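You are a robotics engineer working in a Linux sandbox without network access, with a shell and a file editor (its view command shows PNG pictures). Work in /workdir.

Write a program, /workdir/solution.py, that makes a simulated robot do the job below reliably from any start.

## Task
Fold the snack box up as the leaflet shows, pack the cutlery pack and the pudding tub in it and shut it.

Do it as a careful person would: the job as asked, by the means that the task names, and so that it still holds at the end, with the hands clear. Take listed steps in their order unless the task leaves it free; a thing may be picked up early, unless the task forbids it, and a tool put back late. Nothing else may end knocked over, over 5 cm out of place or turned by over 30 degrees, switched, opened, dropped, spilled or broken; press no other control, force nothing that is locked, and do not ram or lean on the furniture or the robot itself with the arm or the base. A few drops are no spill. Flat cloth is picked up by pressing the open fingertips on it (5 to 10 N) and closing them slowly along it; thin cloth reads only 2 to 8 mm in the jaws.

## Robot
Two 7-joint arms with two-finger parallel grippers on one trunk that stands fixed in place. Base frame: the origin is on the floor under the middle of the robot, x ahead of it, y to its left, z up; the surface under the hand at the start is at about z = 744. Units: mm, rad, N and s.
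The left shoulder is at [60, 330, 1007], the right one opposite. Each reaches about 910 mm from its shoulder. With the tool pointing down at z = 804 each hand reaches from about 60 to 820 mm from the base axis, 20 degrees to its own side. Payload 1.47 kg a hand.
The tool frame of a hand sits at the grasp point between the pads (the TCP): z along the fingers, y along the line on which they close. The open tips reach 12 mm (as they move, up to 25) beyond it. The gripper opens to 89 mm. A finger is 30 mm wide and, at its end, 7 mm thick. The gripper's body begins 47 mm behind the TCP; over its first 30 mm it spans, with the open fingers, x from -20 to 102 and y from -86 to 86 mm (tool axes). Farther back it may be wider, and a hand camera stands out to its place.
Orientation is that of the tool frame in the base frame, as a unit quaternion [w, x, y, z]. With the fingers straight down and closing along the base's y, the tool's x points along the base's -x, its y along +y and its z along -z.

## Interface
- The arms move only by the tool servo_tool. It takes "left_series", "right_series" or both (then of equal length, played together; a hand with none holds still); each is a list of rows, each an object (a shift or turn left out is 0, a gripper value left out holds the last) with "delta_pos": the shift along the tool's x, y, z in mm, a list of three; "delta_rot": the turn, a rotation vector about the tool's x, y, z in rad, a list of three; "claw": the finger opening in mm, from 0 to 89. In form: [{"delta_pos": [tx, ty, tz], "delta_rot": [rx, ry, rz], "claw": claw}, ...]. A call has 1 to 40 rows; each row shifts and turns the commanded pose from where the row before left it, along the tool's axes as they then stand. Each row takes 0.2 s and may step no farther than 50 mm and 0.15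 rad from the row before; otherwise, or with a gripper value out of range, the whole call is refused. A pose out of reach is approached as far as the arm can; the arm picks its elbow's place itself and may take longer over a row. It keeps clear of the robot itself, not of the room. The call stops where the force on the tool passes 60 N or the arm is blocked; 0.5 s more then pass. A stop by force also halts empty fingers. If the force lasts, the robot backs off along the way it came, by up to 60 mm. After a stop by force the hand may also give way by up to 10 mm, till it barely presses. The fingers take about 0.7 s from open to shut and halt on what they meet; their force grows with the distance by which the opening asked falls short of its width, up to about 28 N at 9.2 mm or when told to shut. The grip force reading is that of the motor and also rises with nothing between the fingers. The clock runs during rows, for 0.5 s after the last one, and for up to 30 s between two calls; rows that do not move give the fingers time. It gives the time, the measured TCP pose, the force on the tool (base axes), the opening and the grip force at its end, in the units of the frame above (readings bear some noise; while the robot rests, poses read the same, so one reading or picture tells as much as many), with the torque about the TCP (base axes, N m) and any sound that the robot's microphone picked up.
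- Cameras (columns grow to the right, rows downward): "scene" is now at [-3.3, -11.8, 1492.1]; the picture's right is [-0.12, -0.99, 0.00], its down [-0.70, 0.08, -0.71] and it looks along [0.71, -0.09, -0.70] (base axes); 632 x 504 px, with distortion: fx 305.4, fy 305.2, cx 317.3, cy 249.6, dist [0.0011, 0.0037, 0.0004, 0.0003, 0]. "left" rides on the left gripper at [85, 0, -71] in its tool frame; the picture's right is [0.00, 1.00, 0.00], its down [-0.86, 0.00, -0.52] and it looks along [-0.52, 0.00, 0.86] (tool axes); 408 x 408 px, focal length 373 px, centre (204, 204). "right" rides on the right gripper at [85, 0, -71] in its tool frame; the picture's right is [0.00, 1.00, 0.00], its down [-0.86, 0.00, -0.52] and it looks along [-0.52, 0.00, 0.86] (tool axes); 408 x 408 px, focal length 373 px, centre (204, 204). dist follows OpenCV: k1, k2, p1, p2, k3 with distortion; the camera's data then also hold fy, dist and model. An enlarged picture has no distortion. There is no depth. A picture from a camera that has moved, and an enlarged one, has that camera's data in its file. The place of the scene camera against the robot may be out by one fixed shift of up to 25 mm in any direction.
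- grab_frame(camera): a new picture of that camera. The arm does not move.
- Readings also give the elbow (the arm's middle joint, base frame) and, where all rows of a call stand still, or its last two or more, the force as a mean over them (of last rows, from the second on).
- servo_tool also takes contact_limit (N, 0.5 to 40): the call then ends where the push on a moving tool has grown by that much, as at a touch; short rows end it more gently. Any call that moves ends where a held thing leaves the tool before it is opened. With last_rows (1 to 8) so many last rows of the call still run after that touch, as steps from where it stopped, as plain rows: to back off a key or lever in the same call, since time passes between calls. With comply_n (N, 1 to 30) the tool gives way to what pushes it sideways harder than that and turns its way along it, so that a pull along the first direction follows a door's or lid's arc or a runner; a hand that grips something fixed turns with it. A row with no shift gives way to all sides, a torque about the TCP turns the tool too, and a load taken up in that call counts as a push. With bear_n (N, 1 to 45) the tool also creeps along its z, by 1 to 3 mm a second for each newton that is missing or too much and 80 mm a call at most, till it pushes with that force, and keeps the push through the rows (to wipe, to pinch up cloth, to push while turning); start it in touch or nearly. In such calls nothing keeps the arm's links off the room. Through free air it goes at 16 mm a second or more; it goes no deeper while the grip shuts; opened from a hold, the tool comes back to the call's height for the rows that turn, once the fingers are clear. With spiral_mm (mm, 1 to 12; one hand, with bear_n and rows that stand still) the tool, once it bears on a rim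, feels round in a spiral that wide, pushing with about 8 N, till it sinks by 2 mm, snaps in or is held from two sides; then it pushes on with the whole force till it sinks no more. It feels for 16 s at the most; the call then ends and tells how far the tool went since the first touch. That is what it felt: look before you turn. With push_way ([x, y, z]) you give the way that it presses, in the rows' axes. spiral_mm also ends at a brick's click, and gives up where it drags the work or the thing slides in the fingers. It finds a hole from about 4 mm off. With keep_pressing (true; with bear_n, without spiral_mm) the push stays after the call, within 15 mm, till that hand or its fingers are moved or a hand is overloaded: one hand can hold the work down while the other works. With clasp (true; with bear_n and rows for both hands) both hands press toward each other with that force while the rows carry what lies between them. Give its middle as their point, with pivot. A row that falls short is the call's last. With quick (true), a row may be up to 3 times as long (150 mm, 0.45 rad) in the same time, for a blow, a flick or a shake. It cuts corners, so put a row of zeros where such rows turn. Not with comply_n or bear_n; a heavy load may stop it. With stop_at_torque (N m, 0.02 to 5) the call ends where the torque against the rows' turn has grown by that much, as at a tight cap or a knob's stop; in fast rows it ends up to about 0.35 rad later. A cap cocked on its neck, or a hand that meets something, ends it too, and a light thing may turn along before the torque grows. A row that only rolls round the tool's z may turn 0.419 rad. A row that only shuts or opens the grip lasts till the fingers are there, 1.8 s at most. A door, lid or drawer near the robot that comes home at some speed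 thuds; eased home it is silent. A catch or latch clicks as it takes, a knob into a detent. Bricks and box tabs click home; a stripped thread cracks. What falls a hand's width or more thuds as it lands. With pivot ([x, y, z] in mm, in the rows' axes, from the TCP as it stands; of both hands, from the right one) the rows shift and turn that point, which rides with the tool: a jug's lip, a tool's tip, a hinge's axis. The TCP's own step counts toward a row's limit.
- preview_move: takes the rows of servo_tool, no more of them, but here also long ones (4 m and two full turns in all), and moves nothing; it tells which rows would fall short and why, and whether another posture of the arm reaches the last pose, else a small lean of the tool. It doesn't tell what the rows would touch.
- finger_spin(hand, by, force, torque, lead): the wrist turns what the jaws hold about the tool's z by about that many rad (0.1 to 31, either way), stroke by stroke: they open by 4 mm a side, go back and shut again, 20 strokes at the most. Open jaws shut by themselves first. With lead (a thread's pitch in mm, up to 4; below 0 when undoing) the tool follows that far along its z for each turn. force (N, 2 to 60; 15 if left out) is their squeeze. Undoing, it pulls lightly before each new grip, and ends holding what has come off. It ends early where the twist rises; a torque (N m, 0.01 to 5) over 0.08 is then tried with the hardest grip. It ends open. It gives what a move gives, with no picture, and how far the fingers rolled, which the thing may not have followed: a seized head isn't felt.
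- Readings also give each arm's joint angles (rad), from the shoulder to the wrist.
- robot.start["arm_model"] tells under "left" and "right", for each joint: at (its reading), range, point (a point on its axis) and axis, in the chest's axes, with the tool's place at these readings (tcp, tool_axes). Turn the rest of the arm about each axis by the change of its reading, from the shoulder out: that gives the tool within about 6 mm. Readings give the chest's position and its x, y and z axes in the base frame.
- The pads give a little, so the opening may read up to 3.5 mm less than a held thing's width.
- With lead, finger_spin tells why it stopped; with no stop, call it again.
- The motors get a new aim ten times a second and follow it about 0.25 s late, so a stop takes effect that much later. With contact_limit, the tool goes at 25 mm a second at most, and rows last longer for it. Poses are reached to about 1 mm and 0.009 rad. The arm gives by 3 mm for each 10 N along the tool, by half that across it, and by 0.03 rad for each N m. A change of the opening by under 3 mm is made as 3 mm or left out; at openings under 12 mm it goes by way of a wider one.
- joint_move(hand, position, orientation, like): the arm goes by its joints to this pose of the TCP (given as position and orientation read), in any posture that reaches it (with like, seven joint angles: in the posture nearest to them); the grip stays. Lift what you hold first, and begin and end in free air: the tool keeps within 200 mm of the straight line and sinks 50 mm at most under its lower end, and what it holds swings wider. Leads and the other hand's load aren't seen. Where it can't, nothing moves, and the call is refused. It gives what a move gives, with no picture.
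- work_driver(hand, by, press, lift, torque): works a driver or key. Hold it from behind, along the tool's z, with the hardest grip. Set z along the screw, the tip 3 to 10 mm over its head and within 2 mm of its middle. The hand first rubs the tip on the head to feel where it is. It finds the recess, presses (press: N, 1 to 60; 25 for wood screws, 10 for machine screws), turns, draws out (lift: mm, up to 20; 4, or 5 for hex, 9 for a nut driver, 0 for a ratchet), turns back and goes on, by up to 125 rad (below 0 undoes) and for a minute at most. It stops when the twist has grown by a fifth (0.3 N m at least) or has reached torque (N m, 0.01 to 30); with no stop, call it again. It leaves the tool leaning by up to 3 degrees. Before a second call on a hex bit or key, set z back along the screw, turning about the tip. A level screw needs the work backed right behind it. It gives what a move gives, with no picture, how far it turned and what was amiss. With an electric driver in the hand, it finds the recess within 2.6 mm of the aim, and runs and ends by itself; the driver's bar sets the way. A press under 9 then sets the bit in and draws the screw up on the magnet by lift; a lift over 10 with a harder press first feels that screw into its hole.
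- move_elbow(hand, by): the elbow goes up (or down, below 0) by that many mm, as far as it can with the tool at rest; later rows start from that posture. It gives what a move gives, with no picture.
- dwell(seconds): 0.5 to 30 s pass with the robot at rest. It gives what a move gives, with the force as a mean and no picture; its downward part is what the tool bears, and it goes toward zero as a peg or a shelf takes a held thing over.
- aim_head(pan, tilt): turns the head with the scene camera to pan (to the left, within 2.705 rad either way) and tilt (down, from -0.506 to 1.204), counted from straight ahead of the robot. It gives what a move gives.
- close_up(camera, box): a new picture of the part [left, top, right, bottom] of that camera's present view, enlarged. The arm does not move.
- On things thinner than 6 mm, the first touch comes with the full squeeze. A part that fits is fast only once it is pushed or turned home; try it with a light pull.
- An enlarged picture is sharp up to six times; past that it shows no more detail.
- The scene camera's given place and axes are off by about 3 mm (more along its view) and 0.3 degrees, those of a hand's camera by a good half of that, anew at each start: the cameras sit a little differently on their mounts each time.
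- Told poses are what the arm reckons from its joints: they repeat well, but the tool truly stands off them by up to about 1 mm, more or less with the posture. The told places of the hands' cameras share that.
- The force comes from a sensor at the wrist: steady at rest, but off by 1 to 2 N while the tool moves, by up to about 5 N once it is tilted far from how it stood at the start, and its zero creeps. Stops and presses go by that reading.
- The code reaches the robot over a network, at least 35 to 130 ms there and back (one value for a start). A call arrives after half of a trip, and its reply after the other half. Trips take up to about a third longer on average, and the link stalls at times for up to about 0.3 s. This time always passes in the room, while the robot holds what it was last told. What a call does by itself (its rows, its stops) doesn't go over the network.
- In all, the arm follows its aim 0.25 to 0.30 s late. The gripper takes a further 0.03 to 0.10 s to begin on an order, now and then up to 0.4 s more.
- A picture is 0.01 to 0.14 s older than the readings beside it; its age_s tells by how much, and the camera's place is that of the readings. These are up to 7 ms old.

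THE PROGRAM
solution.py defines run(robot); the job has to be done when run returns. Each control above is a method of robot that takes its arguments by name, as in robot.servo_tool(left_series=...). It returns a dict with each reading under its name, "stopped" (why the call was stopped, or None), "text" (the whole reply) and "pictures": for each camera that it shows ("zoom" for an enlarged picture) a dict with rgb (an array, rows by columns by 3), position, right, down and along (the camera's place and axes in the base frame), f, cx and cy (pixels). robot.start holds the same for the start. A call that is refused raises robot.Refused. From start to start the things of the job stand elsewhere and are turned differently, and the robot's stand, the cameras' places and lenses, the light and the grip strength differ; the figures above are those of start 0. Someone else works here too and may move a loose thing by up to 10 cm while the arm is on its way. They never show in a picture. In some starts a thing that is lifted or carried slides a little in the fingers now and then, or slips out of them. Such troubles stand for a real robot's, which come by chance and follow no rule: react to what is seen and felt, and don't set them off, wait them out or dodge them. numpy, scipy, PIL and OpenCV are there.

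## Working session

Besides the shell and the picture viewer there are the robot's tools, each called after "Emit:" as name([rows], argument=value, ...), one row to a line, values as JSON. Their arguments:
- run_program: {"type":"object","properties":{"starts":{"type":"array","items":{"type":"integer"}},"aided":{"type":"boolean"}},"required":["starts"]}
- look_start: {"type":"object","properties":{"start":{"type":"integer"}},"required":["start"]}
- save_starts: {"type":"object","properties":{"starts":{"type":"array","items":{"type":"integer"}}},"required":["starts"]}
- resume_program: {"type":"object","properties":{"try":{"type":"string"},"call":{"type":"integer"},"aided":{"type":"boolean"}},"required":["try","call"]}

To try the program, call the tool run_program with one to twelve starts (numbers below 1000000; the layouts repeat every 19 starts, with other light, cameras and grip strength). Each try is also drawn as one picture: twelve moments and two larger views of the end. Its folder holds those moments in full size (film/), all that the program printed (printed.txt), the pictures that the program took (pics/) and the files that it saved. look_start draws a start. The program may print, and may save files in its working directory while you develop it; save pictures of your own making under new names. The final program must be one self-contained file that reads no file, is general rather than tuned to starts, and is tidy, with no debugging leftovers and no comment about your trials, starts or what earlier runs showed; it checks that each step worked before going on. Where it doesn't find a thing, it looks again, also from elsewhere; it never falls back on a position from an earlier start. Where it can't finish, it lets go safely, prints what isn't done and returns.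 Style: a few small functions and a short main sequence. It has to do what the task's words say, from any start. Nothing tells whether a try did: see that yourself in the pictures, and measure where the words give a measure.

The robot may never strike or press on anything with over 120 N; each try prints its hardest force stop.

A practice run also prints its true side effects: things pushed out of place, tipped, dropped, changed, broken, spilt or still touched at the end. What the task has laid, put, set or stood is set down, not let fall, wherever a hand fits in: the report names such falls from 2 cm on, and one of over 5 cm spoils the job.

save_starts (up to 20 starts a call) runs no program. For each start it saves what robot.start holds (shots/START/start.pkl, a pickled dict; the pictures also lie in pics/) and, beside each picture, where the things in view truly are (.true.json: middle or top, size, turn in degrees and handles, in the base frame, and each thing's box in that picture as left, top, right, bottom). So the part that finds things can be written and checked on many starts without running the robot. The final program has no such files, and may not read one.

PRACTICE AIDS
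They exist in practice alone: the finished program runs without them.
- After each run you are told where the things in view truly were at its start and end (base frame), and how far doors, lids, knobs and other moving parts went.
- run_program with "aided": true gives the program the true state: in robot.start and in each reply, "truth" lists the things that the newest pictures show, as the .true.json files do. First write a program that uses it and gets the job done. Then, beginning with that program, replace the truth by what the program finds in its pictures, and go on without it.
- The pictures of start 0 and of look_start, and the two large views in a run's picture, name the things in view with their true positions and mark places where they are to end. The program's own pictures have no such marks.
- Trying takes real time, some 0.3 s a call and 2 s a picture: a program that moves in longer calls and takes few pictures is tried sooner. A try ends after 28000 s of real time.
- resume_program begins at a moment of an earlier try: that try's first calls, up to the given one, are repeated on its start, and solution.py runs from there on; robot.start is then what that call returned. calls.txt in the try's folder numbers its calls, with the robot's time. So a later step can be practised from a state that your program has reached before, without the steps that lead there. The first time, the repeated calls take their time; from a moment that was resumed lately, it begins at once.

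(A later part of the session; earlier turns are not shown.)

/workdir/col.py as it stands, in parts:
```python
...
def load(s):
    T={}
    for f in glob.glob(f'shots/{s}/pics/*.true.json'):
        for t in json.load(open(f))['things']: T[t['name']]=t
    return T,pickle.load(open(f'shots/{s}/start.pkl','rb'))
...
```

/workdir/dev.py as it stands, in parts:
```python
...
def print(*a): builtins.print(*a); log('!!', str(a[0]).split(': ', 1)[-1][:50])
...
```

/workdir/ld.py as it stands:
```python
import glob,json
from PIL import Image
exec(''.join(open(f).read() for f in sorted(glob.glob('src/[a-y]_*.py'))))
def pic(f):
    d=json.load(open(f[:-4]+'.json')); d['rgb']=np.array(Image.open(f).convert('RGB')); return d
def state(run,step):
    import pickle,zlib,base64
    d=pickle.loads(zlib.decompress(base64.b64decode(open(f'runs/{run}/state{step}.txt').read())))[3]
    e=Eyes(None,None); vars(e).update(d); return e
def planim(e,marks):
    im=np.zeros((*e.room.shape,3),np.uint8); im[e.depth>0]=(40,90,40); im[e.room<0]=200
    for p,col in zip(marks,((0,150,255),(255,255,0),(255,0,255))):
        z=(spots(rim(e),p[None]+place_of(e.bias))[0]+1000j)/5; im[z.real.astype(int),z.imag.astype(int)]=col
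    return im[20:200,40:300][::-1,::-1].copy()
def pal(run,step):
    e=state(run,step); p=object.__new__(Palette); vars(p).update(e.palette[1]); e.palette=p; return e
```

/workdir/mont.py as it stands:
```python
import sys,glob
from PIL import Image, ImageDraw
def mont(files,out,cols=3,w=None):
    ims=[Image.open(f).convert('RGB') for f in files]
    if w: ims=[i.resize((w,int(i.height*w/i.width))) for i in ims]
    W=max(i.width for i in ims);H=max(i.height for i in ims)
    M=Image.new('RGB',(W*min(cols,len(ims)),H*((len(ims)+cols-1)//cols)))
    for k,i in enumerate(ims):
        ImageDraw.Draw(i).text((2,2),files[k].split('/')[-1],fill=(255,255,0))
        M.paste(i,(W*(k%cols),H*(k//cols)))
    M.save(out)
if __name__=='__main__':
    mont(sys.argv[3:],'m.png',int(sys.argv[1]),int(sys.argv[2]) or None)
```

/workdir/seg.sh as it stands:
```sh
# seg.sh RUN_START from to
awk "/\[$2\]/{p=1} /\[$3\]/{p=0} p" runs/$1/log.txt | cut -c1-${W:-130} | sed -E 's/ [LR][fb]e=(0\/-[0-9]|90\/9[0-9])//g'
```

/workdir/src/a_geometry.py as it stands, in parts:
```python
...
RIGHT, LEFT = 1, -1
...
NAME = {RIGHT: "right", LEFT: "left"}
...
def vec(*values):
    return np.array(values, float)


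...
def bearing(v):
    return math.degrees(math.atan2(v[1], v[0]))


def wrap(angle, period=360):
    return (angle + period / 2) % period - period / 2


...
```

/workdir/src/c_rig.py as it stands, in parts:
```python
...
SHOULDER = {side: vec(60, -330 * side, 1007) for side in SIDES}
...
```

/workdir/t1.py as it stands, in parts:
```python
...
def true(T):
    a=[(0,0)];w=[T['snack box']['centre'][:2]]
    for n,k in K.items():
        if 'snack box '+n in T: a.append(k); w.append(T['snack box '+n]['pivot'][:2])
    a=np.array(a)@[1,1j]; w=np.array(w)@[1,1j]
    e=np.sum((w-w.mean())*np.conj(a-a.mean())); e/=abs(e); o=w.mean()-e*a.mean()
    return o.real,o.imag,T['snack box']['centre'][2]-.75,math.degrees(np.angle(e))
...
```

Emit:
run_program(starts=[39,42,52,63,15,67], aided=true)

```text
start 39: the program ran to its end; ended at 366 s after 230 calls; force stops 0; side effects: snack cutlery broken; picture: runs/121_start39/film.png
truly, at the start (base frame, mm): snack box middle [440.0, -171.0, 742.0], turned -68.0 degrees; cutlery pack middle [669.0, 250.0, 757.0], turned -121.0 degrees; snack box inside top [443.0, -169.0, 743.0], turned -68.0 degrees; pudding tub middle [679.0, 113.0, 767.0], turned 151.0 degrees; snack box front wall middle [357.0, -204.0, 742.0], turned to 0.0 degrees (shut 90.0, open 0.0); snack box back wall middle [523.0, -138.0, 742.0], turned to -0.0 degrees (shut 90.0, open 0.0); snack box right outer wall middle [488.0, -294.0, 742.0], turned to -0.0 degrees (shut 90.0, open 0.0); snack box right front ear middle [404.0, -319.0, 742.0], turned to -0.0 degrees (shut 90.0, open 0.0); snack box left outer wall middle [391.0, -48.0, 742.0], turned to -0.0 degrees (shut 90.0, open 0.0); snack box left front ear middle [312.0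, -88.0, 742.0], turned to -0.0 degrees (shut 90.0, open 0.0); snack box right back ear middle [567.0, -254.0, 742.0], turned to 0.0 degrees (shut 90.0, open 0.0); snack box right wall top middle [501.0, -324.0, 742.0], turned to -0.0 degrees (shut 90.0, open 0.0); snack box left back ear middle [475.0, -23.0, 742.0], turned to 0.0 degrees (shut 90.0, open 0.0); snack box left wall top middle [379.0, -17.0, 742.0], turned to -0.0 degrees (shut 90.0, open 0.0); snack box right inner wall middle [513.0, -355.0, 742.0], turned to 0.0 degrees (shut 90.0, open 0.0); snack box lid middle [605.0, -105.0, 742.0], turned to -0.0 degrees (shut 90.0, open 0.0)
truly, at the end (base frame, mm): snack box middle [441.0, -171.0, 742.0], turned -68.0 degrees; cutlery pack middle [670.0, 251.0, 757.0], turned -121.0 degrees; snack box inside top [445.0, -169.0, 743.0], turned -68.0 degrees; pudding tub middle [681.0, 114.0, 767.0], turned 150.0 degrees; white kitchen board middle [687.0, 200.0, 745.0], turned 151.0 degrees; snack box left lid wing middle [565.0, 3.0, 742.0], turned to 0.0 degrees (shut 90.0, open 0.0); snack box tuck flap middle [686.0, -74.0, 742.0], turned to 0.0 degrees (shut 90.0, open 0.0); snack box lid middle [607.0, -105.0, 742.0], turned to 0.0 degrees (shut 90.0, open 0.0); snack box left back ear middle [477.0, -23.0, 742.0], turned to 0.0 degrees (shut 90.0, open 0.0); snack box back wall middle [525.0, -138.0, 742.0], turned to -0.0 degrees (shut 90.0, open 0.0); snack box left wall top middle [380.0, -17.0, 742.0], turned to -0.0 degrees (shut 90.0, open 0.0); snack box left inner wall middle [368.0, 13.0, 742.0], turned to -0.0 degrees (shut 90.0, open 0.0); snack box left outer wall middle [393.0, -48.0, 742.0], turned to 0.0 degrees (shut 90.0, open 0.0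); snack box right lid wing middle [651.0, -212.0, 742.0], turned to 0.0 degrees (shut 90.0, open 0.0); snack box right front ear middle [406.0, -319.0, 742.0], turned to 0.0 degrees (shut 90.0, open 0.0); snack box right back ear middle [569.0, -254.0, 742.0], turned to 0.0 degrees (shut 90.0, open 0.0)
truly, parts that move: snack box front wall turns from 90 (shut) to 0 (open) degrees: 0 at the start, 0 to 0 on the way, 0 at the end; snack box back wall turns from 90 (shut) to 0 (open) degrees: -0 at the start, -0 to -0 on the way, -0 at the end; snack box right outer wall turns from 90 (shut) to 0 (open) degrees: -0 at the start, -0 to -0 on the way, 0 at the end; snack box right front ear turns from 90 (shut) to 0 (open) degrees: -0 at the start, -0 to -0 on the way, 0 at the end; snack box left outer wall turns from 90 (shut) to 0 (open) degrees: -0 at the start, -0 to -0 on the way, 0 at the end; snack box left front ear turns from 90 (shut) to 0 (open) degrees: -0 at the start, -0 to -0 on the way, 0 at the end; snack box right back ear turns from 90 (shut) to 0 (open) degrees: 0 at the start, 0 to 0 on the way, 0 at the end; snack box right wall top turns from 90 (shut) to 0 (open) degrees: -0 at the start, -0 to -0 on the way, -0 at the end

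start 42: the program ran to its end; ended at 400 s after 248 calls; force stops 0; side effects: snack pudding broken; snack cutlery broken; picture: runs/121_start42/film.png
truly, at the start (base frame, mm): snack box middle [521.0, -176.0, 735.0], turned -95.0 degrees; cutlery pack middle [557.0, 112.0, 750.0], turned -25.0 degrees; snack box inside top [525.0, -177.0, 736.0], turned -95.0 degrees; pudding tub middle [692.0, 136.0, 760.0], turned -113.0 degrees; snack box right wall top middle [505.0, -341.0, 735.0], turned to 0.0 degrees (shut 90.0, open 0.0); snack box right outer wall middle [508.0, -308.0, 735.0], turned to -0.0 degrees (shut 90.0, open 0.0); snack box right inner wall middle [502.0, -373.0, 735.0], turned to 0.0 degrees (shut 90.0, open 0.0); snack box right back ear middle [596.0, -308.0, 735.0], turned to 0.0 degrees (shut 90.0, open 0.0); snack box right front ear middle [421.0, -292.0, 735.0], turned to -0.0 degrees (shut 90.0, open 0.0); white kitchen board middle [605.0, 135.0, 738.0], turned -113.0 degrees; snack box left inner wall middle [539.0, 21.0, 735.0], turned to 0.0 degrees (shut 90.0, open 0.0); snack box right lid wing middle [688.0, -309.0, 735.0], turned to 0.0 degrees (shut 90.0, open 0.0); snack box back wall middle [610.0, -185.0, 735.0], turned to -0.0 degrees (shut 90.0, open 0.0); snack box left wall top middle [536.0, -12.0, 735.0], turned to 0.0 degrees (shut 90.0, open 0.0); snack box left front ear middle [445.0, -44.0, 735.0], turned to -0.0 degrees (shut 90.0, open 0.0); snack box front wall middle [432.0, -168.0, 735.0], turned to 0.0 degrees (shut 90.0, open 0.0)
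truly, at the end (base frame, mm): snack box middle [521.0, -176.0, 735.0], turned -95.0 degrees; cutlery pack middle [556.0, 111.0, 750.0], turned -25.0 degrees; snack box inside top [525.0, -176.0, 736.0], turned -95.0 degrees; pudding tub middle [783.0, 113.0, 752.0], turned -118.0 degrees; white kitchen board middle [605.0, 135.0, 738.0], turned -113.0 degrees; snack box left lid wing middle [711.0, -78.0, 735.0], turned to 0.0 degrees (shut 90.0, open 0.0); snack box left back ear middle [620.0, -60.0, 735.0], turned to 0.0 degrees (shut 90.0, open 0.0); snack box left inner wall middle [540.0, 21.0, 735.0], turned to -0.0 degrees (shut 90.0, open 0.0); snack box left wall top middle [537.0, -11.0, 735.0], turned to -0.0 degrees (shut 90.0, open 0.0); snack box left outer wall middle [534.0, -45.0, 735.0], turned to 0.0 degrees (shut 90.0, open 0.0); snack box lid middle [698.0, -193.0, 735.0], turned to 0.0 degrees (shut 90.0, open 0.0); snack box tuck flap middle [783.0, -201.0, 735.0], turned to -0.0 degrees (shut 90.0, open 0.0); snack box back wall middle [610.0, -184.0, 735.0], turned to -0.0 degrees (shut 90.0, open 0.0); snack box left front ear middle [445.0, -44.0, 735.0], turned to 0.0 degrees (shut 90.0, open 0.0); snack box right front ear middle [422.0, -291.0, 735.0], turned to 0.0 degrees (shut 90.0, open 0.0)
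truly, parts that move: snack box right wall top turns from 90 (shut) to 0 (open) degrees: 0 at the start, 0 to 0 on the way, -0 at the end; snack box right outer wall turns from 90 (shut) to 0 (open) degrees: -0 at the start, -0 to -0 on the way, 0 at the end; snack box right inner wall turns from 90 (shut) to 0 (open) degrees: 0 at the start, 0 to 0 on the way, -0 at the end; snack box right back ear turns from 90 (shut) to 0 (open) degrees: 0 at the start, 0 to 0 on the way, 0 at the end; snack box right front ear turns from 90 (shut) to 0 (open) degrees: -0 at the start, -0 to -0 on the way, 0 at the end; snack box left inner wall turns from 90 (shut) to 0 (open) degrees: 0 at the start, 0 to 0 on the way, -0 at the end; snack box right lid wing turns from 90 (shut) to 0 (open) degrees: 0 at the start, 0 to 0 on the way, 0 at the end; snack box back wall turns from 90 (shut) to 0 (open) degrees: -0 at the start, -0 to -0 on the way, -0 at the end

start 52: the program ran to its end; ended at 391 s after 242 calls; force stops 0; side effects: snack pudding broken; picture: runs/121_start52/film.png
truly, at the start (base frame, mm): snack box middle [593.0, -206.0, 749.0], turned -66.0 degrees; cutlery pack middle [722.0, 286.0, 764.0], turned 115.0 degrees; snack box inside top [597.0, -204.0, 750.0], turned -66.0 degrees; pudding tub middle [603.0, 354.0, 774.0], turned 27.0 degrees; snack box left front ear middle [462.0, -128.0, 749.0], turned to -0.0 degrees (shut 90.0, open 0.0); snack box front wall middle [511.0, -242.0, 749.0], turned to 0.0 degrees (shut 90.0, open 0.0); snack box left outer wall middle [539.0, -85.0, 749.0], turned to -0.0 degrees (shut 90.0, open 0.0); snack box left wall top middle [525.0, -55.0, 749.0], turned to 0.0 degrees (shut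 90.0, open 0.0); snack box left inner wall middle [512.0, -25.0, 749.0], turned to 0.0 degrees (shut 90.0, open 0.0); snack box left back ear middle [622.0, -56.0, 749.0], turned to 0.0 degrees (shut 90.0, open 0.0); snack box right front ear middle [564.0, -355.0, 749.0], turned to -0.0 degrees (shut 90.0, open 0.0); snack box back wall middle [675.0, -169.0, 749.0], turned to -0.0 degrees (shut 90.0, open 0.0); white kitchen board middle [671.0, 299.0, 752.0], turned 27.0 degrees; snack box right outer wall middle [647.0, -326.0, 749.0], turned to -0.0 degrees (shut 90.0, open 0.0); snack box right wall top middle [661.0, -356.0, 749.0], turned to -0.0 degrees (shut 90.0, open 0.0); snack box left lid wing middle [709.0, -26.0, 749.0], turned to 0.0 degrees (shut 90.0, open 0.0)
truly, at the end (base frame, mm): snack box middle [593.0, -205.0, 749.0], turned -66.0 degrees; cutlery pack middle [670.0, 251.0, 764.0], turned 119.0 degrees; snack box inside top [597.0, -203.0, 750.0], turned -66.0 degrees; pudding tub middle [606.0, 354.0, 774.0], turned 27.0 degrees; white kitchen board middle [671.0, 299.0, 752.0], turned 27.0 degrees; snack box right front ear middle [564.0, -354.0, 749.0], turned to 0.0 degrees (shut 90.0, open 0.0); snack box front wall middle [512.0, -241.0, 749.0], turned to 0.0 degrees (shut 90.0, open 0.0); snack box right outer wall middle [647.0, -325.0, 749.0], turned to 0.0 degrees (shut 90.0, open 0.0); snack box right wall top middle [661.0, -356.0, 749.0], turned to -0.0 degrees (shut 90.0, open 0.0); snack box right inner wall middle [674.0, -385.0, 749.0], turned to -0.0 degrees (shut 90.0, open 0.0); snack box right back ear middle [724.0, -282.0, 749.0], turned to 0.0 degrees (shut 90.0, open 0.0); snack box left inner wall middle [512.0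, -24.0, 749.0], turned to -0.0 degrees (shut 90.0, open 0.0); snack box left front ear middle [462.0, -127.0, 749.0], turned to 0.0 degrees (shut 90.0, open 0.0); snack box left lid wing middle [709.0, -26.0, 749.0], turned to 0.0 degrees (shut 90.0, open 0.0); snack box back wall middle [675.0, -168.0, 749.0], turned to -0.0 degrees (shut 90.0, open 0.0)
truly, parts that move: snack box left front ear turns from 90 (shut) to 0 (open) degrees: -0 at the start, -0 to -0 on the way, 0 at the end; snack box front wall turns from 90 (shut) to 0 (open) degrees: 0 at the start, 0 to 0 on the way, 0 at the end; snack box left outer wall turns from 90 (shut) to 0 (open) degrees: -0 at the start, -0 to -0 on the way, 0 at the end; snack box left wall top turns from 90 (shut) to 0 (open) degrees: 0 at the start, 0 to 0 on the way, -0 at the end; snack box left inner wall turns from 90 (shut) to 0 (open) degrees: 0 at the start, 0 to 0 on the way, -0 at the end; snack box left back ear turns from 90 (shut) to 0 (open) degrees: 0 at the start, 0 to 0 on the way, 0 at the end; snack box right front ear turns from 90 (shut) to 0 (open) degrees: -0 at the start, -0 to -0 on the way, 0 at the end; snack box back wall turns from 90 (shut) to 0 (open) degrees: -0 at the start, -0 to -0 on the way, -0 at the end

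start 63: the program ran to its end; ended at 334 s after 219 calls; force stops 0; side effects: none; picture: runs/121_start63/film.png
truly, at the start (base frame, mm): snack box middle [428.0, -80.0, 743.0], turned -77.0 degrees; cutlery pack middle [473.0, 196.0, 760.0], turned 89.0 degrees; snack box inside top [432.0, -79.0, 744.0], turned -77.0 degrees; pudding tub middle [396.0, 310.0, 768.0], turned 1.0 degrees; white kitchen board middle [432.0, 230.0, 747.0], turned 1.0 degrees; snack box right outer wall middle [457.0, -209.0, 743.0], turned to 0.0 degrees (shut 90.0, open 0.0); snack box right wall top middle [465.0, -242.0, 743.0], turned to -0.0 degrees (shut 90.0, open 0.0); snack box right front ear middle [370.0, -221.0, 743.0], turned to -0.0 degrees (shut 90.0, open 0.0); snack box right back ear middle [541.0, -182.0, 743.0], turned to 0.0 degrees (shut 90.0, open 0.0); snack box front wall middle [341.0, -100.0, 743.0], turned to -0.0 degrees (shut 90.0, open 0.0); snack box right inner wall middle [472.0, -274.0, 743.0], turned to -0.0 degrees (shut 90.0, open 0.0); snack box back wall middle [516.0, -61.0, 743.0], turned to 0.0 degrees (shut 90.0, open 0.0); snack box right lid wing middle [629.0, -154.0, 743.0], turned to 0.0 degrees (shut 90.0, open 0.0); snack box lid middle [602.0, -41.0, 743.0], turned to -0.0 degrees (shut 90.0, open 0.0); snack box left outer wall middle [399.0, 48.0, 743.0], turned to 0.0 degrees (shut 90.0, open 0.0); snack box left front ear middle [315.0, 22.0, 743.0], turned to -0.0 degrees (shut 90.0, open 0.0)
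truly, at the end (base frame, mm): snack box middle [429.0, -80.0, 743.0], turned -77.0 degrees; cutlery pack middle [469.0, 198.0, 760.0], turned 89.0 degrees; snack box inside top [433.0, -79.0, 744.0], turned -77.0 degrees; pudding tub middle [393.0, 310.0, 768.0], turned 1.0 degrees; white kitchen board middle [432.0, 231.0, 747.0], turned 1.0 degrees; snack box left inner wall middle [385.0, 113.0, 743.0], turned to -0.0 degrees (shut 90.0, open 0.0); snack box left wall top middle [392.0, 81.0, 743.0], turned to -0.0 degrees (shut 90.0, open 0.0); snack box left outer wall middle [400.0, 49.0, 743.0], turned to 0.0 degrees (shut 90.0, open 0.0); snack box left back ear middle [487.0, 61.0, 743.0], turned to 0.0 degrees (shut 90.0, open 0.0); snack box right front ear middle [371.0, -221.0, 743.0], turned to -0.0 degrees (shut 90.0, open 0.0); snack box left front ear middle [316.0, 22.0, 743.0], turned to -0.0 degrees (shut 90.0, open 0.0); snack box left lid wing middle [578.0, 73.0, 743.0], turned to 0.0 degrees (shut 90.0, open 0.0); snack box right wall top middle [466.0, -241.0, 743.0], turned to -0.0 degrees (shut 90.0, open 0.0); snack box right inner wall middle [473.0, -273.0, 743.0], turned to -0.0 degrees (shut 90.0, open 0.0); snack box right outer wall middle [458.0, -209.0, 743.0], turned to 0.0 degrees (shut 90.0, open 0.0); snack box front wall middle [342.0, -100.0, 743.0], turned to -0.0 degrees (shut 90.0, open 0.0)
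truly, parts that move: snack box right outer wall turns from 90 (shut) to 0 (open) degrees: 0 at the start, 0 to 0 on the way, 0 at the end; snack box right wall top turns from 90 (shut) to 0 (open) degrees: -0 at the start, -0 to -0 on the way, -0 at the end; snack box right front ear turns from 90 (shut) to 0 (open) degrees: -0 at the start, -0 to -0 on the way, -0 at the end; snack box right back ear turns from 90 (shut) to 0 (open) degrees: 0 at the start, 0 to 0 on the way, 0 at the end; snack box front wall turns from 90 (shut) to 0 (open) degrees: -0 at the start, -0 to -0 on the way, -0 at the end; snack box right inner wall turns from 90 (shut) to 0 (open) degrees: -0 at the start, -0 to -0 on the way, -0 at the end; snack box back wall turns from 90 (shut) to 0 (open) degrees: 0 at the start, 0 to 0 on the way, 0 at the end; snack box right lid wing turns from 90 (shut) to 0 (open) degrees: 0 at the start, 0 to 0 on the way, 0 at the end

start 15: the program ran to its end; ended at 391 s after 259 calls; force stops 0; side effects: snack pudding broken; snack cutlery broken; picture: runs/121_start15/film.png
truly, at the start (base frame, mm): snack box middle [568.0, -64.0, 751.0], turned -82.0 degrees; cutlery pack middle [631.0, 383.0, 766.0], turned -27.0 degrees; snack box inside top [572.0, -63.0, 752.0], turned -82.0 degrees; pudding tub middle [767.0, 402.0, 776.0], turned -115.0 degrees; snack box front wall middle [479.0, -76.0, 751.0], turned to 0.0 degrees (shut 90.0, open 0.0); snack box left front ear middle [464.0, 48.0, 751.0], turned to -0.0 degrees (shut 90.0, open 0.0); white kitchen board middle [679.0, 405.0, 754.0], turned -115.0 degrees; snack box right front ear middle [497.0, -199.0, 751.0], turned to -0.0 degrees (shut 90.0, open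 0.0); snack box left outer wall middle [550.0, 67.0, 751.0], turned to -0.0 degrees (shut 90.0, open 0.0); snack box left wall top middle [545.0, 100.0, 751.0], turned to 0.0 degrees (shut 90.0, open 0.0); snack box left inner wall middle [541.0, 133.0, 751.0], turned to 0.0 degrees (shut 90.0, open 0.0); snack box right outer wall middle [586.0, -194.0, 751.0], turned to 0.0 degrees (shut 90.0, open 0.0); snack box back wall middle [656.0, -51.0, 751.0], turned to -0.0 degrees (shut 90.0, open 0.0); snack box right wall top middle [590.0, -227.0, 751.0], turned to 0.0 degrees (shut 90.0, open 0.0); snack box left back ear middle [638.0, 72.0, 751.0], turned to 0.0 degrees (shut 90.0, open 0.0); snack box right inner wall middle [595.0, -260.0, 751.0], turned to 0.0 degrees (shut 90.0, open 0.0)
truly, at the end (base frame, mm): snack box middle [568.0, -64.0, 751.0], turned -82.0 degrees; cutlery pack middle [633.0, 386.0, 766.0], turned -27.0 degrees; snack box inside top [572.0, -63.0, 752.0], turned -82.0 degrees; pudding tub middle [770.0, 409.0, 776.0], turned -117.0 degrees; white kitchen board middle [679.0, 405.0, 754.0], turned -115.0 degrees; snack box right front ear middle [497.0, -199.0, 751.0], turned to -0.0 degrees (shut 90.0, open 0.0); snack box right wall top middle [590.0, -227.0, 751.0], turned to -0.0 degrees (shut 90.0, open 0.0); snack box right inner wall middle [595.0, -260.0, 751.0], turned to 0.0 degrees (shut 90.0, open 0.0); snack box right outer wall middle [586.0, -194.0, 751.0], turned to -0.0 degrees (shut 90.0, open 0.0); snack box left lid wing middle [730.0, 76.0, 751.0], turned to 0.0 degrees (shut 90.0, open 0.0); snack box front wall middle [479.0, -76.0, 751.0], turned to -0.0 degrees (shut 90.0, open 0.0); snack box left inner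 wall middle [541.0, 133.0, 751.0], turned to 0.0 degrees (shut 90.0, open 0.0); snack box right back ear middle [672.0, -175.0, 751.0], turned to 0.0 degrees (shut 90.0, open 0.0); snack box left back ear middle [638.0, 72.0, 751.0], turned to 0.0 degrees (shut 90.0, open 0.0); snack box left wall top middle [545.0, 100.0, 751.0], turned to 0.0 degrees (shut 90.0, open 0.0); snack box back wall middle [656.0, -51.0, 751.0], turned to -0.0 degrees (shut 90.0, open 0.0)
truly, parts that move: snack box front wall turns from 90 (shut) to 0 (open) degrees: 0 at the start, 0 to 0 on the way, -0 at the end; snack box left front ear turns from 90 (shut) to 0 (open) degrees: -0 at the start, -0 to -0 on the way, -0 at the end; snack box right front ear turns from 90 (shut) to 0 (open) degrees: -0 at the start, -0 to -0 on the way, -0 at the end; snack box left outer wall turns from 90 (shut) to 0 (open) degrees: -0 at the start, -0 to -0 on the way, -0 at the end; snack box left wall top turns from 90 (shut) to 0 (open) degrees: 0 at the start, 0 to 0 on the way, 0 at the end; snack box left inner wall turns from 90 (shut) to 0 (open) degrees: 0 at the start, 0 to 0 on the way, 0 at the end; snack box right outer wall turns from 90 (shut) to 0 (open) degrees: 0 at the start, 0 to 0 on the way, -0 at the end; snack box back wall turns from 90 (shut) to 0 (open) degrees: -0 at the start, -0 to -0 on the way, -0 at the end

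start 67: the program ran to its end; ended at 360 s after 227 calls; force stops 0; side effects: none; picture: runs/121_start67/film.png
truly, at the start (base frame, mm): snack box middle [490.0, -201.0, 739.0], turned -92.0 degrees; cutlery pack middle [656.0, 57.0, 755.0], turned 11.0 degrees; snack box inside top [494.0, -201.0, 740.0], turned -92.0 degrees; pudding tub middle [751.0, 156.0, 764.0], turned -77.0 degrees; snack box right outer wall middle [484.0, -333.0, 739.0], turned to -0.0 degrees (shut 90.0, open 0.0); snack box right wall top middle [483.0, -366.0, 739.0], turned to -0.0 degrees (shut 90.0, open 0.0); snack box right front ear middle [397.0, -321.0, 739.0], turned to -0.0 degrees (shut 90.0, open 0.0); snack box left inner wall middle [498.0, -3.0, 739.0], turned to 0.0 degrees (shut 90.0, open 0.0); white kitchen board middle [681.0, 104.0, 742.0], turned -77.0 degrees; snack box right inner wall middle [481.0, -399.0, 739.0], turned to 0.0 degrees (shut 90.0, open 0.0); snack box right back ear middle [572.0, -329.0, 739.0], turned to 0.0 degrees (shut 90.0, open 0.0); snack box front wall middle [401.0, -197.0, 739.0], turned to 0.0 degrees (shut 90.0, open 0.0); snack box left wall top middle [497.0, -36.0, 739.0], turned to 0.0 degrees (shut 90.0, open 0.0); snack box back wall middle [579.0, -205.0, 739.0], turned to -0.0 degrees (shut 90.0, open 0.0); snack box left outer wall middle [496.0, -69.0, 739.0], turned to -0.0 degrees (shut 90.0, open 0.0); snack box right lid wing middle [664.0, -324.0, 739.0], turned to 0.0 degrees (shut 90.0, open 0.0)
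truly, at the end (base frame, mm): snack box middle [490.0, -200.0, 739.0], turned -92.0 degrees; cutlery pack middle [657.0, 54.0, 755.0], turned 11.0 degrees; snack box inside top [494.0, -200.0, 740.0], turned -92.0 degrees; pudding tub middle [752.0, 152.0, 764.0], turned -76.0 degrees; white kitchen board middle [681.0, 104.0, 742.0], turned -77.0 degrees; snack box left lid wing middle [675.0, -92.0, 739.0], turned to 0.0 degrees (shut 90.0, open 0.0); snack box left back ear middle [584.0, -80.0, 739.0], turned to 0.0 degrees (shut 90.0, open 0.0); snack box left inner wall middle [499.0, -2.0, 739.0], turned to -0.0 degrees (shut 90.0, open 0.0); snack box left wall top middle [498.0, -35.0, 739.0], turned to -0.0 degrees (shut 90.0, open 0.0); snack box left outer wall middle [496.0, -68.0, 739.0], turned to 0.0 degrees (shut 90.0, open 0.0); snack box tuck flap middle [753.0, -212.0, 739.0], turned to 0.0 degrees (shut 90.0, open 0.0); snack box lid middle [668.0, -208.0, 739.0], turned to 0.0 degrees (shut 90.0, open 0.0); snack box right front ear middle [397.0, -321.0, 739.0], turned to 0.0 degrees (shut 90.0, open 0.0); snack box right inner wall middle [482.0, -398.0, 739.0], turned to -0.0 degrees (shut 90.0, open 0.0); snack box back wall middle [580.0, -204.0, 739.0], turned to -0.0 degrees (shut 90.0, open 0.0); snack box right wall top middle [483.0, -365.0, 739.0], turned to -0.0 degrees (shut 90.0, open 0.0)
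truly, parts that move: snack box right outer wall turns from 90 (shut) to 0 (open) degrees: -0 at the start, -0 to -0 on the way, 0 at the end; snack box right wall top turns from 90 (shut) to 0 (open) degrees: -0 at the start, -0 to -0 on the way, -0 at the end; snack box right front ear turns from 90 (shut) to 0 (open) degrees: -0 at the start, -0 to -0 on the way, 0 at the end; snack box left inner wall turns from 90 (shut) to 0 (open) degrees: 0 at the start, 0 to 0 on the way, -0 at the end; snack box right inner wall turns from 90 (shut) to 0 (open) degrees: 0 at the start, 0 to 0 on the way, -0 at the end; snack box right back ear turns from 90 (shut) to 0 (open) degrees: 0 at the start, 0 to 0 on the way, 0 at the end; snack box front wall turns from 90 (shut) to 0 (open) degrees: 0 at the start, 0 to 0 on the way, 0 at the end; snack box left wall top turns from 90 (shut) to 0 (open) degrees: 0 at the start, 0 to 0 on the way, -0 at the end
```

```bash
cd /workdir; for d in runs/121_*; do echo == $d; grep -E "^(cut|pud)|stop#" $d/log.txt; done
```

```text
== runs/121_start15
cut 0.7: 32.3>31.9/0.1 32.0>31.9/0.1 31.7>31.7/0.8,0.7 31.4>31.9/0.9,0.4 31.1>31.7/2.1,1.6 | 31.7/1.3 u44
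cut 1: 32.6>32.4/0.0 32.3>32.4/0.1 32.0>31.9/0.9 31.7>31.9/0.6 31.4>31.7/1.4,1.5 | 31.7/1.4 u45
cut 1.5: 32.3>32.4/0.0 32.0>32.4/0.0 31.7>31.9/0.5 31.4>31.7/1.3 31.1>31.7/2.1,2.3 | 31.7/2.3 u45
  stop#112 griptest+14 stopped in row 2 (left hand): the held thing left the tool; the commanded pose is now the 
cut 2.2: 28.4>28.1/0.0 28.1>28.1/0.2 27.8>28.1/1.2 27.5>28.1/1.2 27.2>27.6/1.2 | 27.6/0.6 u45
pud 1.2: 55.2>55.7/0.1 54.9>54.7/0.1 54.6>54.7/0.2 54.3>54.7/0.3 54.0>54.5/1.7,1.4 | 54.5/1.0 u44
pud 1.6: 54.9>54.7/0.2 54.6>54.7/0.2 54.3>54.5/0.9 54.0>54.5/1.5 53.7>54.0/2.0,1.7 | 54.0/2.0 u44
pud 2: 53.7>54.5/1.2 53.4>54.0/1.8 53.1>54.0/2.7,1.8 52.8>54.0/1.9 52.5>53.5/2.4,2.8 | 53.5/2.0 u45
  stop#237 griptest+14 stopped in row 2 (left hand): the held thing left the tool; the commanded pose is now the 
pud 2.6: 50.4>51.6/2.6 50.1>48.7/21.4,0.0 49.8>49.7/0.0 49.5>49.7/0.0 49.2>49.7/0.1 | 49.7/0.1 u0
== runs/121_start39
cut 0.7: 33.2>33.1/0.1 32.9>32.4/0.0 32.6>32.4/0.0 32.3>32.4/0.1 32.0>31.9/1.1,1.1 | 31.9/0.6 u45
cut 1: 32.6>32.9/0.0 32.3>31.9/0.9 32.0>31.9/0.1 31.7>31.9/0.1 31.4>31.7/1.8,1.5 | 31.7/1.4 u45
cut 1.5: 28.4>28.1/0.1 28.1>27.6/0.0 27.8>27.6/0.0 27.5>27.6/0.0 27.2>26.9/0.0 | 26.9/0.0 u0
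cut 2.2: 28.4>28.3/0.0 28.1>28.3/0.0 27.8>27.6/0.1 27.5>27.6/0.0 27.2>27.6/0.1 | 27.6/0.1 u0
pud 1.2: 54.6>54.7/0.1 54.3>54.5/1.2 54.0>54.5/0.6 53.7>54.5/1.5,1.2 53.4>54.0/1.5,2.0 | 54.0/1.4 u44
pud 1.6: 54.3>54.5/1.4 54.0>54.5/0.6 53.7>54.5/0.9 53.4>54.0/2.0,1.4 53.1>54.0/2.4,2.2 | 54.0/2.8 u44
pud 2: 54.6>54.5/1.3 54.3>54.5/0.1 54.0>54.5/0.7 53.7>54.0/1.8 53.4>54.0/2.5,2.1 | 54.0/2.6 u44
pud 2.6: 53.7>54.0/1.0 53.4>54.0/2.3 53.1>54.0/2.3 52.8>54.0/2.2 52.5>53.5/3.6,3.2 | 53.5/3.2 u44
== runs/121_start42
cut 0.7: 32.3>31.9/0.2 32.0>31.9/0.5 31.7>31.9/0.2 31.4>31.9/0.8,0.5 31.1>31.5/1.6,1.4 | 31.5/1.6 u46
cut 1: 32.6>32.3/0.0 32.3>32.3/0.0 32.0>31.9/1.4,0.7 31.7>31.9/0.0 31.4>31.5/1.4,1.6 | 31.5/1.7 u45
cut 1.5: 32.3>31.9/0.5 32.0>31.9/0.1 31.7>31.9/0.0 31.4>31.5/0.8 31.1>31.5/2.4,2.5 | 31.5/2.2 u45
  stop#97 griptest+14 stopped in row 2 (left hand): the held thing left the tool; the commanded pose is now the 
cut 2.2: 28.4>28.8/0.0 28.1>28.3/1.6 27.8>28.3/1.7 27.5>28.3/1.9 27.2>28.3/2.8,2.6 | 28.3/3.1 u43
pud 1.2: 55.2>54.8/0.4 54.9>55.2/0.1 54.6>54.8/0.8 54.3>54.8/0.2 54.0>54.4/1.3,1.6 | 54.4/0.8 u44
  stop#161 griptest+22 stopped in row 3 (left hand): the held thing left the tool; the commanded pose is now the 
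pud 1.6: 54.6>54.8/1.0 54.3>54.4/0.4 54.0>54.4/0.5 53.7>54.0/1.4 53.4>54.0/2.1,1.7 | 53.5/1.3 u43
  stop#192 griptest+14 stopped in row 2 (left hand): the held thing left the tool; the commanded pose is now the 
  stop#204 griptest+22 stopped in row 6 (left hand): the held thing left the tool; the commanded pose is now the 
pud 2: 50.4>51.2/0.5 50.1>50.8/1.2 49.8>50.4/1.9 49.5>50.4/1.9 49.2>50.4/2.2,2.3 | 49.1/0.0 u-8
  stop#239 griptest+14 stopped in row 2 (left hand): the held thing left the tool; the commanded pose is now the 
pud 2.6: 50.4>51.2/1.5 50.1>51.2/2.6 49.8>49.6/0.4 CRACK 49.5>50.0/0.1 49.2>49.6/0.4 | 49.6/0.0 u0
== runs/121_start52
cut 0.7: 28.4>28.5/0.0 28.1>28.5/0.0 27.8>27.3/0.0 27.5>27.3/0.0 27.2>27.3/0.1 | 27.3/0.1 u0
cut 1: 32.6>32.5/0.1 32.3>32.5/0.0 32.0>31.9/1.0 31.7>32.5/0.1 31.4>31.9/1.7,1.9 | 31.9/1.4 u45
cut 1.5: 32.3>31.9/0.8 32.0>31.9/0.0 31.7>31.9/0.0 31.4>31.9/1.5 31.1>31.6/1.9,2.3 | 31.6/2.8 u45
cut 2.2: 32.0>31.9/0.5 31.7>31.9/0.5 31.4>31.6/2.3,1.4 31.1>31.6/2.3,1.9 30.8>31.6/2.4,2.7 | 31.6/1.9 u46
pud 1.2: 55.5>55.2/0.8 55.2>55.5/0.6 54.9>54.9/0.5 54.6>55.2/0.9 54.3>54.9/1.3,1.5 | 54.9/0.9 u45
pud 1.6: 55.5>55.5/0.1 55.2>55.2/0.6 54.9>55.2/0.3 54.6>54.9/1.4 54.3>54.2/2.4,1.9 | 54.2/1.0 u44
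pud 2: 54.9>55.5/0.2 54.6>54.9/0.4 54.3>54.2/1.4 54.0>54.2/2.1,1.7 53.7>54.2/2.2,2.2 | 54.2/1.9 u45
  stop#222 griptest+14 stopped in row 2 (left hand): the held thing left the tool; the commanded pose is now the 
pud 2.6: 50.4>50.5/0.6 50.1>50.5/0.2 49.8>49.9/1.0 49.5>49.9/1.0 49.2>49.6/1.5 | 49.6/1.1 u44
== runs/121_start63
cut 0.7: 32.9>32.6/0.0 32.6>32.0/0.0 32.3>32.0/0.0 32.0>32.0/0.1 31.7>31.7/1.1,1.3 | 31.7/1.1 u43
cut 1: 32.6>32.6/0.0 32.3>32.0/0.0 32.0>32.0/0.1 31.7>32.0/0.1 31.4>31.7/1.4,1.2 | 31.7/1.1 u45
cut 1.5: 32.0>32.0/0.2 31.7>32.0/0.0 31.4>31.7/0.9 31.1>31.7/1.3 30.8>31.7/2.1,2.2 | 31.7/2.1 u44
cut 2.2: 31.7>31.7/0.5 31.4>32.0/0.1 31.1>31.7/1.8 30.8>31.7/2.6,2.2 30.5>31.7/2.4,3.2 | 31.7/2.6 u45
pud 1.2: 55.8>56.0/0.0 55.5>55.7/1.2 55.2>55.7/0.3 54.9>55.0/1.1 54.6>55.0/1.4,2.5 | 55.0/2.1 u45
pud 1.6: 55.8>55.7/0.2 55.5>55.7/0.0 55.2>55.7/0.0 54.9>55.0/1.4 54.6>55.0/2.2,1.8 | 55.0/2.0 u45
pud 2: 55.8>56.3/0.0 55.5>55.7/0.5 55.2>55.7/0.6 54.9>55.0/1.7 54.6>55.0/2.6,2.4 | 55.0/2.2 u44
  stop#211 griptest+22 stopped in row 1 (left hand): the held thing left the tool; the commanded pose is now the 
pud 2.6: 55.5>55.7/0.1 55.2>55.0/1.7 54.9>55.7/0.6 54.6>55.0/2.2 54.3>54.7/14.4,2.8 | 55.0/2.4 u45
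== runs/121_start67
cut 0.7: 32.6>32.9/0.0 32.3>31.8/0.0 32.0>31.8/0.1 31.7>31.8/0.1 31.4>31.5/1.5,1.7 | 31.5/1.6 u45
cut 1: 32.6>32.5/0.0 32.3>32.5/0.1 32.0>31.8/0.9 31.7>31.8/0.2 31.4>31.5/1.4,2.0 | 31.5/1.8 u45
cut 1.5: 32.3>32.5/0.1 32.0>31.8/0.5 31.7>31.8/0.9 31.4>31.8/1.2 31.1>31.5/1.8,2.7 | 31.5/2.5 u44
cut 2.2: 32.3>32.9/0.1 32.0>31.8/0.9 31.7>31.8/0.1 31.4>31.5/1.6 31.1>31.5/2.6,2.6 | 31.5/2.3 u44
pud 1.2: 55.2>55.6/0.0 54.9>54.9/0.0 54.6>55.3/0.4 54.3>54.2/0.6 54.0>54.2/1.5,1.4 | 54.2/1.5 u45
  stop#144 griptest+14 stopped in row 2 (left hand): the held thing left the tool; the commanded pose is now the 
pud 1.6: 54.3>54.9/0.5 54.0>54.2/1.4 53.7>53.9/2.1,1.0 53.4>54.2/2.8,1.3 53.1>53.5/1.7,2.3 | 53.5/1.5 u45
pud 2: 51.6>52.5/0.9 51.3>51.4/0.6 51.0>51.1/1.6 50.7>51.1/1.9 50.4>50.8/2.2,2.5 | 50.8/1.3 u44
pud 2.6: 50.4>50.8/2.0 50.1>50.8/2.5 49.8>50.8/2.6 49.5>50.8/2.4 49.2>50.8/3.0,2.0 | 50.8/2.7 u45
```

```bash
cd /workdir; sh seg.sh 118_start42 12 15; grep -n "contact_limit" runs/118_start42/calls.txt | cut -c1-260 | tail -8; tail -3 runs/118_start42/calls.txt | cut -c1-200
```

```text
#265 t=643 [12] pack the cutlery pack
  in box None [-325.   -2.   16.] 78
  box 486 -205 -102.8 err -3.3 0.9 -0.8 z-0.3 back=90/89
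  box 486 -205 -102.8 err -3.5 1.0 -0.8 z-0.3 back=90 Rw=0/10
  in box [  1. -13.] [ 1. -9. 10.] 1
#291 t=683 [13] make room for the tub
  in box [ 0. 31.] [ 0. 36. 10.] 3
#307 t=717 [14] pack the pudding tub
  in box None [-378.  125.   26.] -10
  box 486 -205 -102.8 err -3.5 0.9 -0.8 z-0.3 back=90/90
!! the pudding tub is caught on the way in.
  box 502 -337 -80.2 err -3.4 0.0 -1.3 z-0.3 back=90/90 Rw=0/10
  in box None [-437.  269.   26.] -38
  box 502 -337 -80.4 err -3.5 0.3 -1.4 z-0.3 back=90/90
  short#353 carry_in+6 [  0. -34. 114.] [ 30. -38. 113.] [ 1.3  1.3 -0.4  0.5 -0.1  1.3  1.3] [ 172.   57. 1043.] [ 0.  1. -1.] t:
  short#354 carry_in+6 [  0. -34. 114.] [ 30. -38. 114.] [ 1.2  1.3 -0.4  0.5 -0.1  1.3  1.3] [ 173.   57. 1040.] [ 0.  1. -1.] t:
  short#355 carry_in+6 [  0. -34. 114.] [ 29. -38. 114.] [ 1.2  1.3 -0.4  0.5 -0.1  1.3  1.3] [ 173.   57. 1040.] [ 0.  1. -1.] t:
!! the left hand fell short.
  box 502 -337 -80.6 err -3.3 0.2 -1.7 z-0.3 back=90 Rw=0/10
  in box None [-438.  264.   26.] -37
  box 502 -337 -80.3 err -3.5 0.3 -1.3 z-0.3 back=90/90
  short#383 carry_in+6 [ -0. -34. 114.] [ 29. -38. 114.] [ 1.3  1.3 -0.6  0.4  0.1  1.3  1.3] [ 177.   57. 1031.] [ 0.  1. -2.] t:
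  short#384 carry_in+6 [ -0. -34. 114.] [ 29. -38. 114.] [ 1.3  1.3 -0.6  0.5  0.1  1.3  1.3] [ 173.   56. 1038.] [-0.  1. -2.] t:
  short#385 carry_in+6 [ -0. -34. 114.] [ 28. -38. 114.] [ 1.3  1.3 -0.6  0.4  0.1  1.3  1.3] [ 176.   57. 1032.] [ 0.  1. -1.] t:
!! the left hand fell short.
GAVE UP
393 871.9 s joint_move
394 874.9 s servo_tool
395 875.8 s joint_move
```

```bash
cd /workdir; grep -lE "slipped" runs/*/log.txt | tr '\n' ' '; echo; grep -E "carry_in.*left the tool" runs/*/log.txt | cut -c1-120 | tail; grep -l "\[14\]" runs/*/log.txt | sed 's/.*start//; s/\/.*//' | sort -n | uniq | tr '\n' ' '; ls runs/118_start42/pics | tail -42 | grep png | tr '\n' ' '
```

```text
runs/081_start8/log.txt runs/096_start18/log.txt runs/115_start18/log.txt 
runs/081_start8/log.txt:  stop#351 carry_in+3 stopped in row 4 (left hand): the held thing left the tool; the commanded 
runs/096_start18/log.txt:  stop#346 carry_in+4 stopped in row 10 (left hand): the held thing left the tool; the commande
runs/115_start18/log.txt:  stop#301 carry_in+4 stopped in row 5 (left hand): the held thing left the tool; the commanded
runs/115_start18/log.txt:  stop#328 carry_in+3 stopped in row 4 (left hand): the held thing left the tool; the commanded
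0 1 2 3 6 7 8 9 11 12 13 15 16 17 18 28 37 40 41 42 43 45 50 51 52 57 334_zoom.png 349_zoom.png 350_zoom.png 351_zoom.png 352_zoom.png 355_zoom.png 360_left.png 366_zoom.png 380_zoom.png 381_zoom.png 382_zoom.png 383_zoom.png 386_zoom.png 391_left.png 397_zoom.png 412_zoom.png 413_zoom.png 414_zoom.png 417_zoom.png 422_left.png 429_zoom.png 
```

```bash
cd /workdir; sh seg.sh 081_start8 12 15; sh seg.sh 096_start18 12 15; sh seg.sh 115_start18 12 15; grep -c "left the tool" runs/11[58]*/log.txt | tr '\n' ' '; cd runs/118_start42/pics; python ../../../mont.py 3 420 360_left.png 366_zoom.png 380_zoom.png; mv m.png /workdir/
```

```text
#289 t=671 [12] pack the cutlery pack
  in box None [-504.   19.   17.] 36
  box 572 -156 -97.5 err -0.5 -0.0 0.5 z-0.9 back=90/89
  box 575 -157 -97.7 err -0.2 0.2 0.3 z-0.9 back=90
  in box [ -3. -14.] [ -3. -10.  11.] 1
#330 t=723 [13] make room for the tub
  box 576 -157 -97.8 err -0.5 0.2 0.2 z-0.9 back=90
  in box [-2. 31.] [-3. 35. 11.] 0
#338 t=744 [14] pack the pudding tub
  in box None [-458.  144.   27.] -52
  stop#351 carry_in+3 stopped in row 4 (left hand): the held thing left the tool; the commanded pose is now the 
  box 576 -157 -97.8 err -0.5 0.2 0.2 z-0.9 back=90/89
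!! the pudding tub slipped out.
  box 576 -157 -97.8 err -0.5 0.2 0.2 z-0.9 back=90
  in box None [-457.  148.   27.] -54
  box 576 -157 -97.8 err -0.5 0.2 0.2 z-0.9 back=90/89
  box 576 -157 -97.6 err -0.5 0.2 0.4 z-0.9 back=90
  in box [ -0. -16.] [ -0. -10.  21.] -56
#262 t=598 [12] pack the cutlery pack
  in box None [-304.  166.   16.] 84
  box 509 -230 -95.4 err -2.5 -0.7 0.8 z-0.1 back=90/89
  box 507 -230 -95.3 err -2.6 -1.0 0.7 z-0.1 back=90
  in box [ -0. -15.] [ -1. -11.  10.] 0
#288 t=640 [13] make room for the tub
  box 532 -234 -95.4 err -2.5 -0.8 0.8 z-0.1 back=90
  in box [1. 6.] [-0. 10. 10.] 0
!! the cutlery pack is not at the back.
  box 538 -234 -95.7 err -2.8 -0.2 0.9 z-0.1 back=90
  in box [-0. 27.] [-1. 31. 10.] 1
!! the cutlery pack is not at the back.
  box 537 -235 -95.5 err -2.8 -0.7 0.7 z-0.1 back=90
  in box [-1. 32.] [-1. 36. 10.] 0
#332 t=721 [14] pack the pudding tub
  in box None [-374.  256.   26.] -4
  stop#346 carry_in+4 stopped in row 10 (left hand): the held thing left the tool; the commanded pose is now the
  box 537 -235 -95.5 err -2.7 -0.7 0.8 z-0.1 back=90/90
!! the pudding tub slipped out.
  box 537 -235 -95.5 err -2.8 -0.7 0.7 z-0.1 back=90
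  in box None [-334.  132.   26.] 6
  box 537 -235 -95.4 err -3.0 -0.7 0.9 z-0.1 back=90/90
  box 546 -236 -96.9 err -2.5 -1.2 0.5 z-0.1 back=90
  in box [ -1. -21.] [ -2. -17.  20.] 19
#287 t=665 [12] pack the cutlery pack
  in box None [-317.  131.   16.] -89
  stop#301 carry_in+4 stopped in row 5 (left hand): the held thing left the tool; the commanded pose is now the 
  box 524 -246 -98.8 err -0.5 0.2 -0.3 z-0.0 back=90/89
!! the cutlery pack slipped out.
  box 524 -246 -98.8 err -0.5 0.1 -0.2 z-0.0 back=90 Rw=0/10
  in box None [-313.  115.   16.] 83
  stop#328 carry_in+3 stopped in row 4 (left hand): the held thing left the tool; the commanded pose is now the 
  box 524 -246 -98.8 err -0.3 0.2 -0.3 z-0.0 back=90/89
!! the cutlery pack slipped out.
  box 524 -246 -98.8 err -0.5 0.1 -0.2 z-0.0 back=90 Rw=0/10
  in box None [-316.  116.   16.] 84
  box 524 -246 -98.8 err -0.5 0.2 -0.3 z-0.0 back=90/89
  box 524 -246 -99.0 err -0.2 0.2 -0.4 z-0.0 back=88 Rw=0/10
  in box [ -2. -11.] [ -2. -10.  10.] 0
#369 t=785 [13] make room for the tub
  box 524 -246 -98.9 err 0.0 0.2 -0.3 z-0.0 back=88 Rw=0/10
  in box [-3. 34.] [-3. 35. 10.] 2
#387 t=820 [14] pack the pudding tub
  in box None [-397.  243.   26.] 3
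  box 524 -246 -98.9 err -0.2 0.2 -0.3 z-0.0 back=88/89
  box 524 -246 -98.5 err 0.0 -0.1 0.1 z-0.0 back=88 Rw=0/10
  in box [ -0. -10.] [ 0. -7. 20.] 10
runs/115_start0/log.txt:2 runs/115_start11/log.txt:3 runs/115_start12/log.txt:3 runs/115_start13/log.txt:0 runs/115_start15/log.txt:2 runs/115_start16/log.txt:2 runs/115_start17/log.txt:2 runs/115_start18/log.txt:6 runs/115_start28/log.txt:2 runs/115_start6/log.txt:2 runs/115_start8/log.txt:2 runs/118_start39/log.txt:3 runs/118_start40/log.txt:4 runs/118_start41/log.txt:2 runs/118_start42/log.txt:2 runs/118_start43/log.txt:4 runs/118_start45/log.txt:2 runs/118_start51/log.txt:3 runs/118_start52/log.txt:3 runs/118_start57/log.txt:2 runs/118_start63/log.txt:5 runs/118_start67/log.txt:0 
```

View /workdir/m.png

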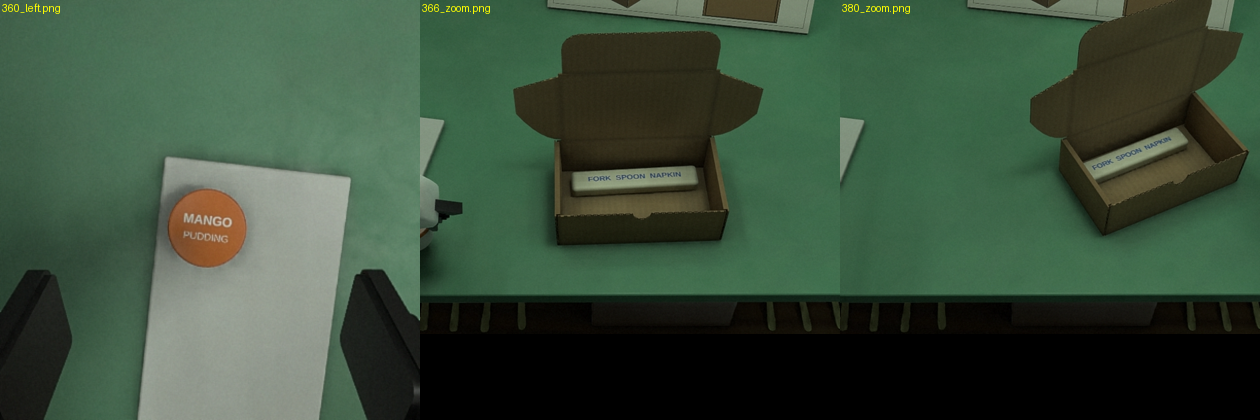

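```bash
cd /workdir; python - <<'E'
import glob,json
from ld import *
for s in range(38):
    try: T=json.load(open(f'shots/{s}/pics/000_scene.true.json'))
    except Exception: continue
    T=T if isinstance(T,list) else T.get('things',T); T={t['name']:t for t in T}
    o=str(s)
    for n in('cutlery pack','pudding tub'):
        if n in T:
            c=vec(*T[n]['centre']); side=LEFT if c[1]>T['snack box']['centre'][1] else RIGHT; w=(SHOULDER[side]-c)[:2]
            o+=' %s %.0f %.0f'%(NAME[side][0],np.linalg.norm(w),wrap(T[n]['yaw']-bearing(w),180))
    print(o,end=' | ')
E
```

```text
0 l 725 32 l 683 -45 | 1 l 614 66 l 656 -10 | 2 l 577 -15 l 707 73 | 3 l 569 -11 l 696 76 | 4 l 543 -1 l 661 84 | 5 l 686 -58 l 813 37 | 6 l 434 -73 l 337 4 | 7 l 806 -3 l 693 -86 | 8 l 598 -63 l 722 34 | 9 l 480 -20 l 349 78 | 10 l 656 36 l 713 -63 | 11 l 735 -59 l 611 28 | 12 l 702 61 l 728 -16 | 13 l 444 -88 l 538 16 | 14 l 663 -61 l 544 24 | 15 l 573 -32 l 711 59 | 16 l 687 -76 l 795 23 | 17 l 755 81 l 704 -17 | 18 l 706 17 l 797 -79 | 19 l 725 32 l 683 -45 | 20 l 614 66 l 656 -10 | 21 l 577 -15 l 707 73 | 22 l 569 -11 l 696 76 | 23 l 543 -1 l 661 84 | 24 l 686 -58 l 813 37 | 25 l 434 -73 l 337 4 | 26 l 806 -4 l 693 -86 | 27 l 598 -63 l 722 34 | 28 l 480 -20 l 349 78 | 29 l 656 36 l 713 -63 | 30 l 735 -59 l 611 28 | 31 l 702 61 l 728 -16 | 32 l 444 -88 l 538 16 | 33 l 664 -61 l 544 24 | 34 l 573 -32 l 711 59 | 35 l 687 -76 l 795 23 | 36 l 755 81 l 704 -17 | 37 l 706 17 l 797 -79 | 
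```

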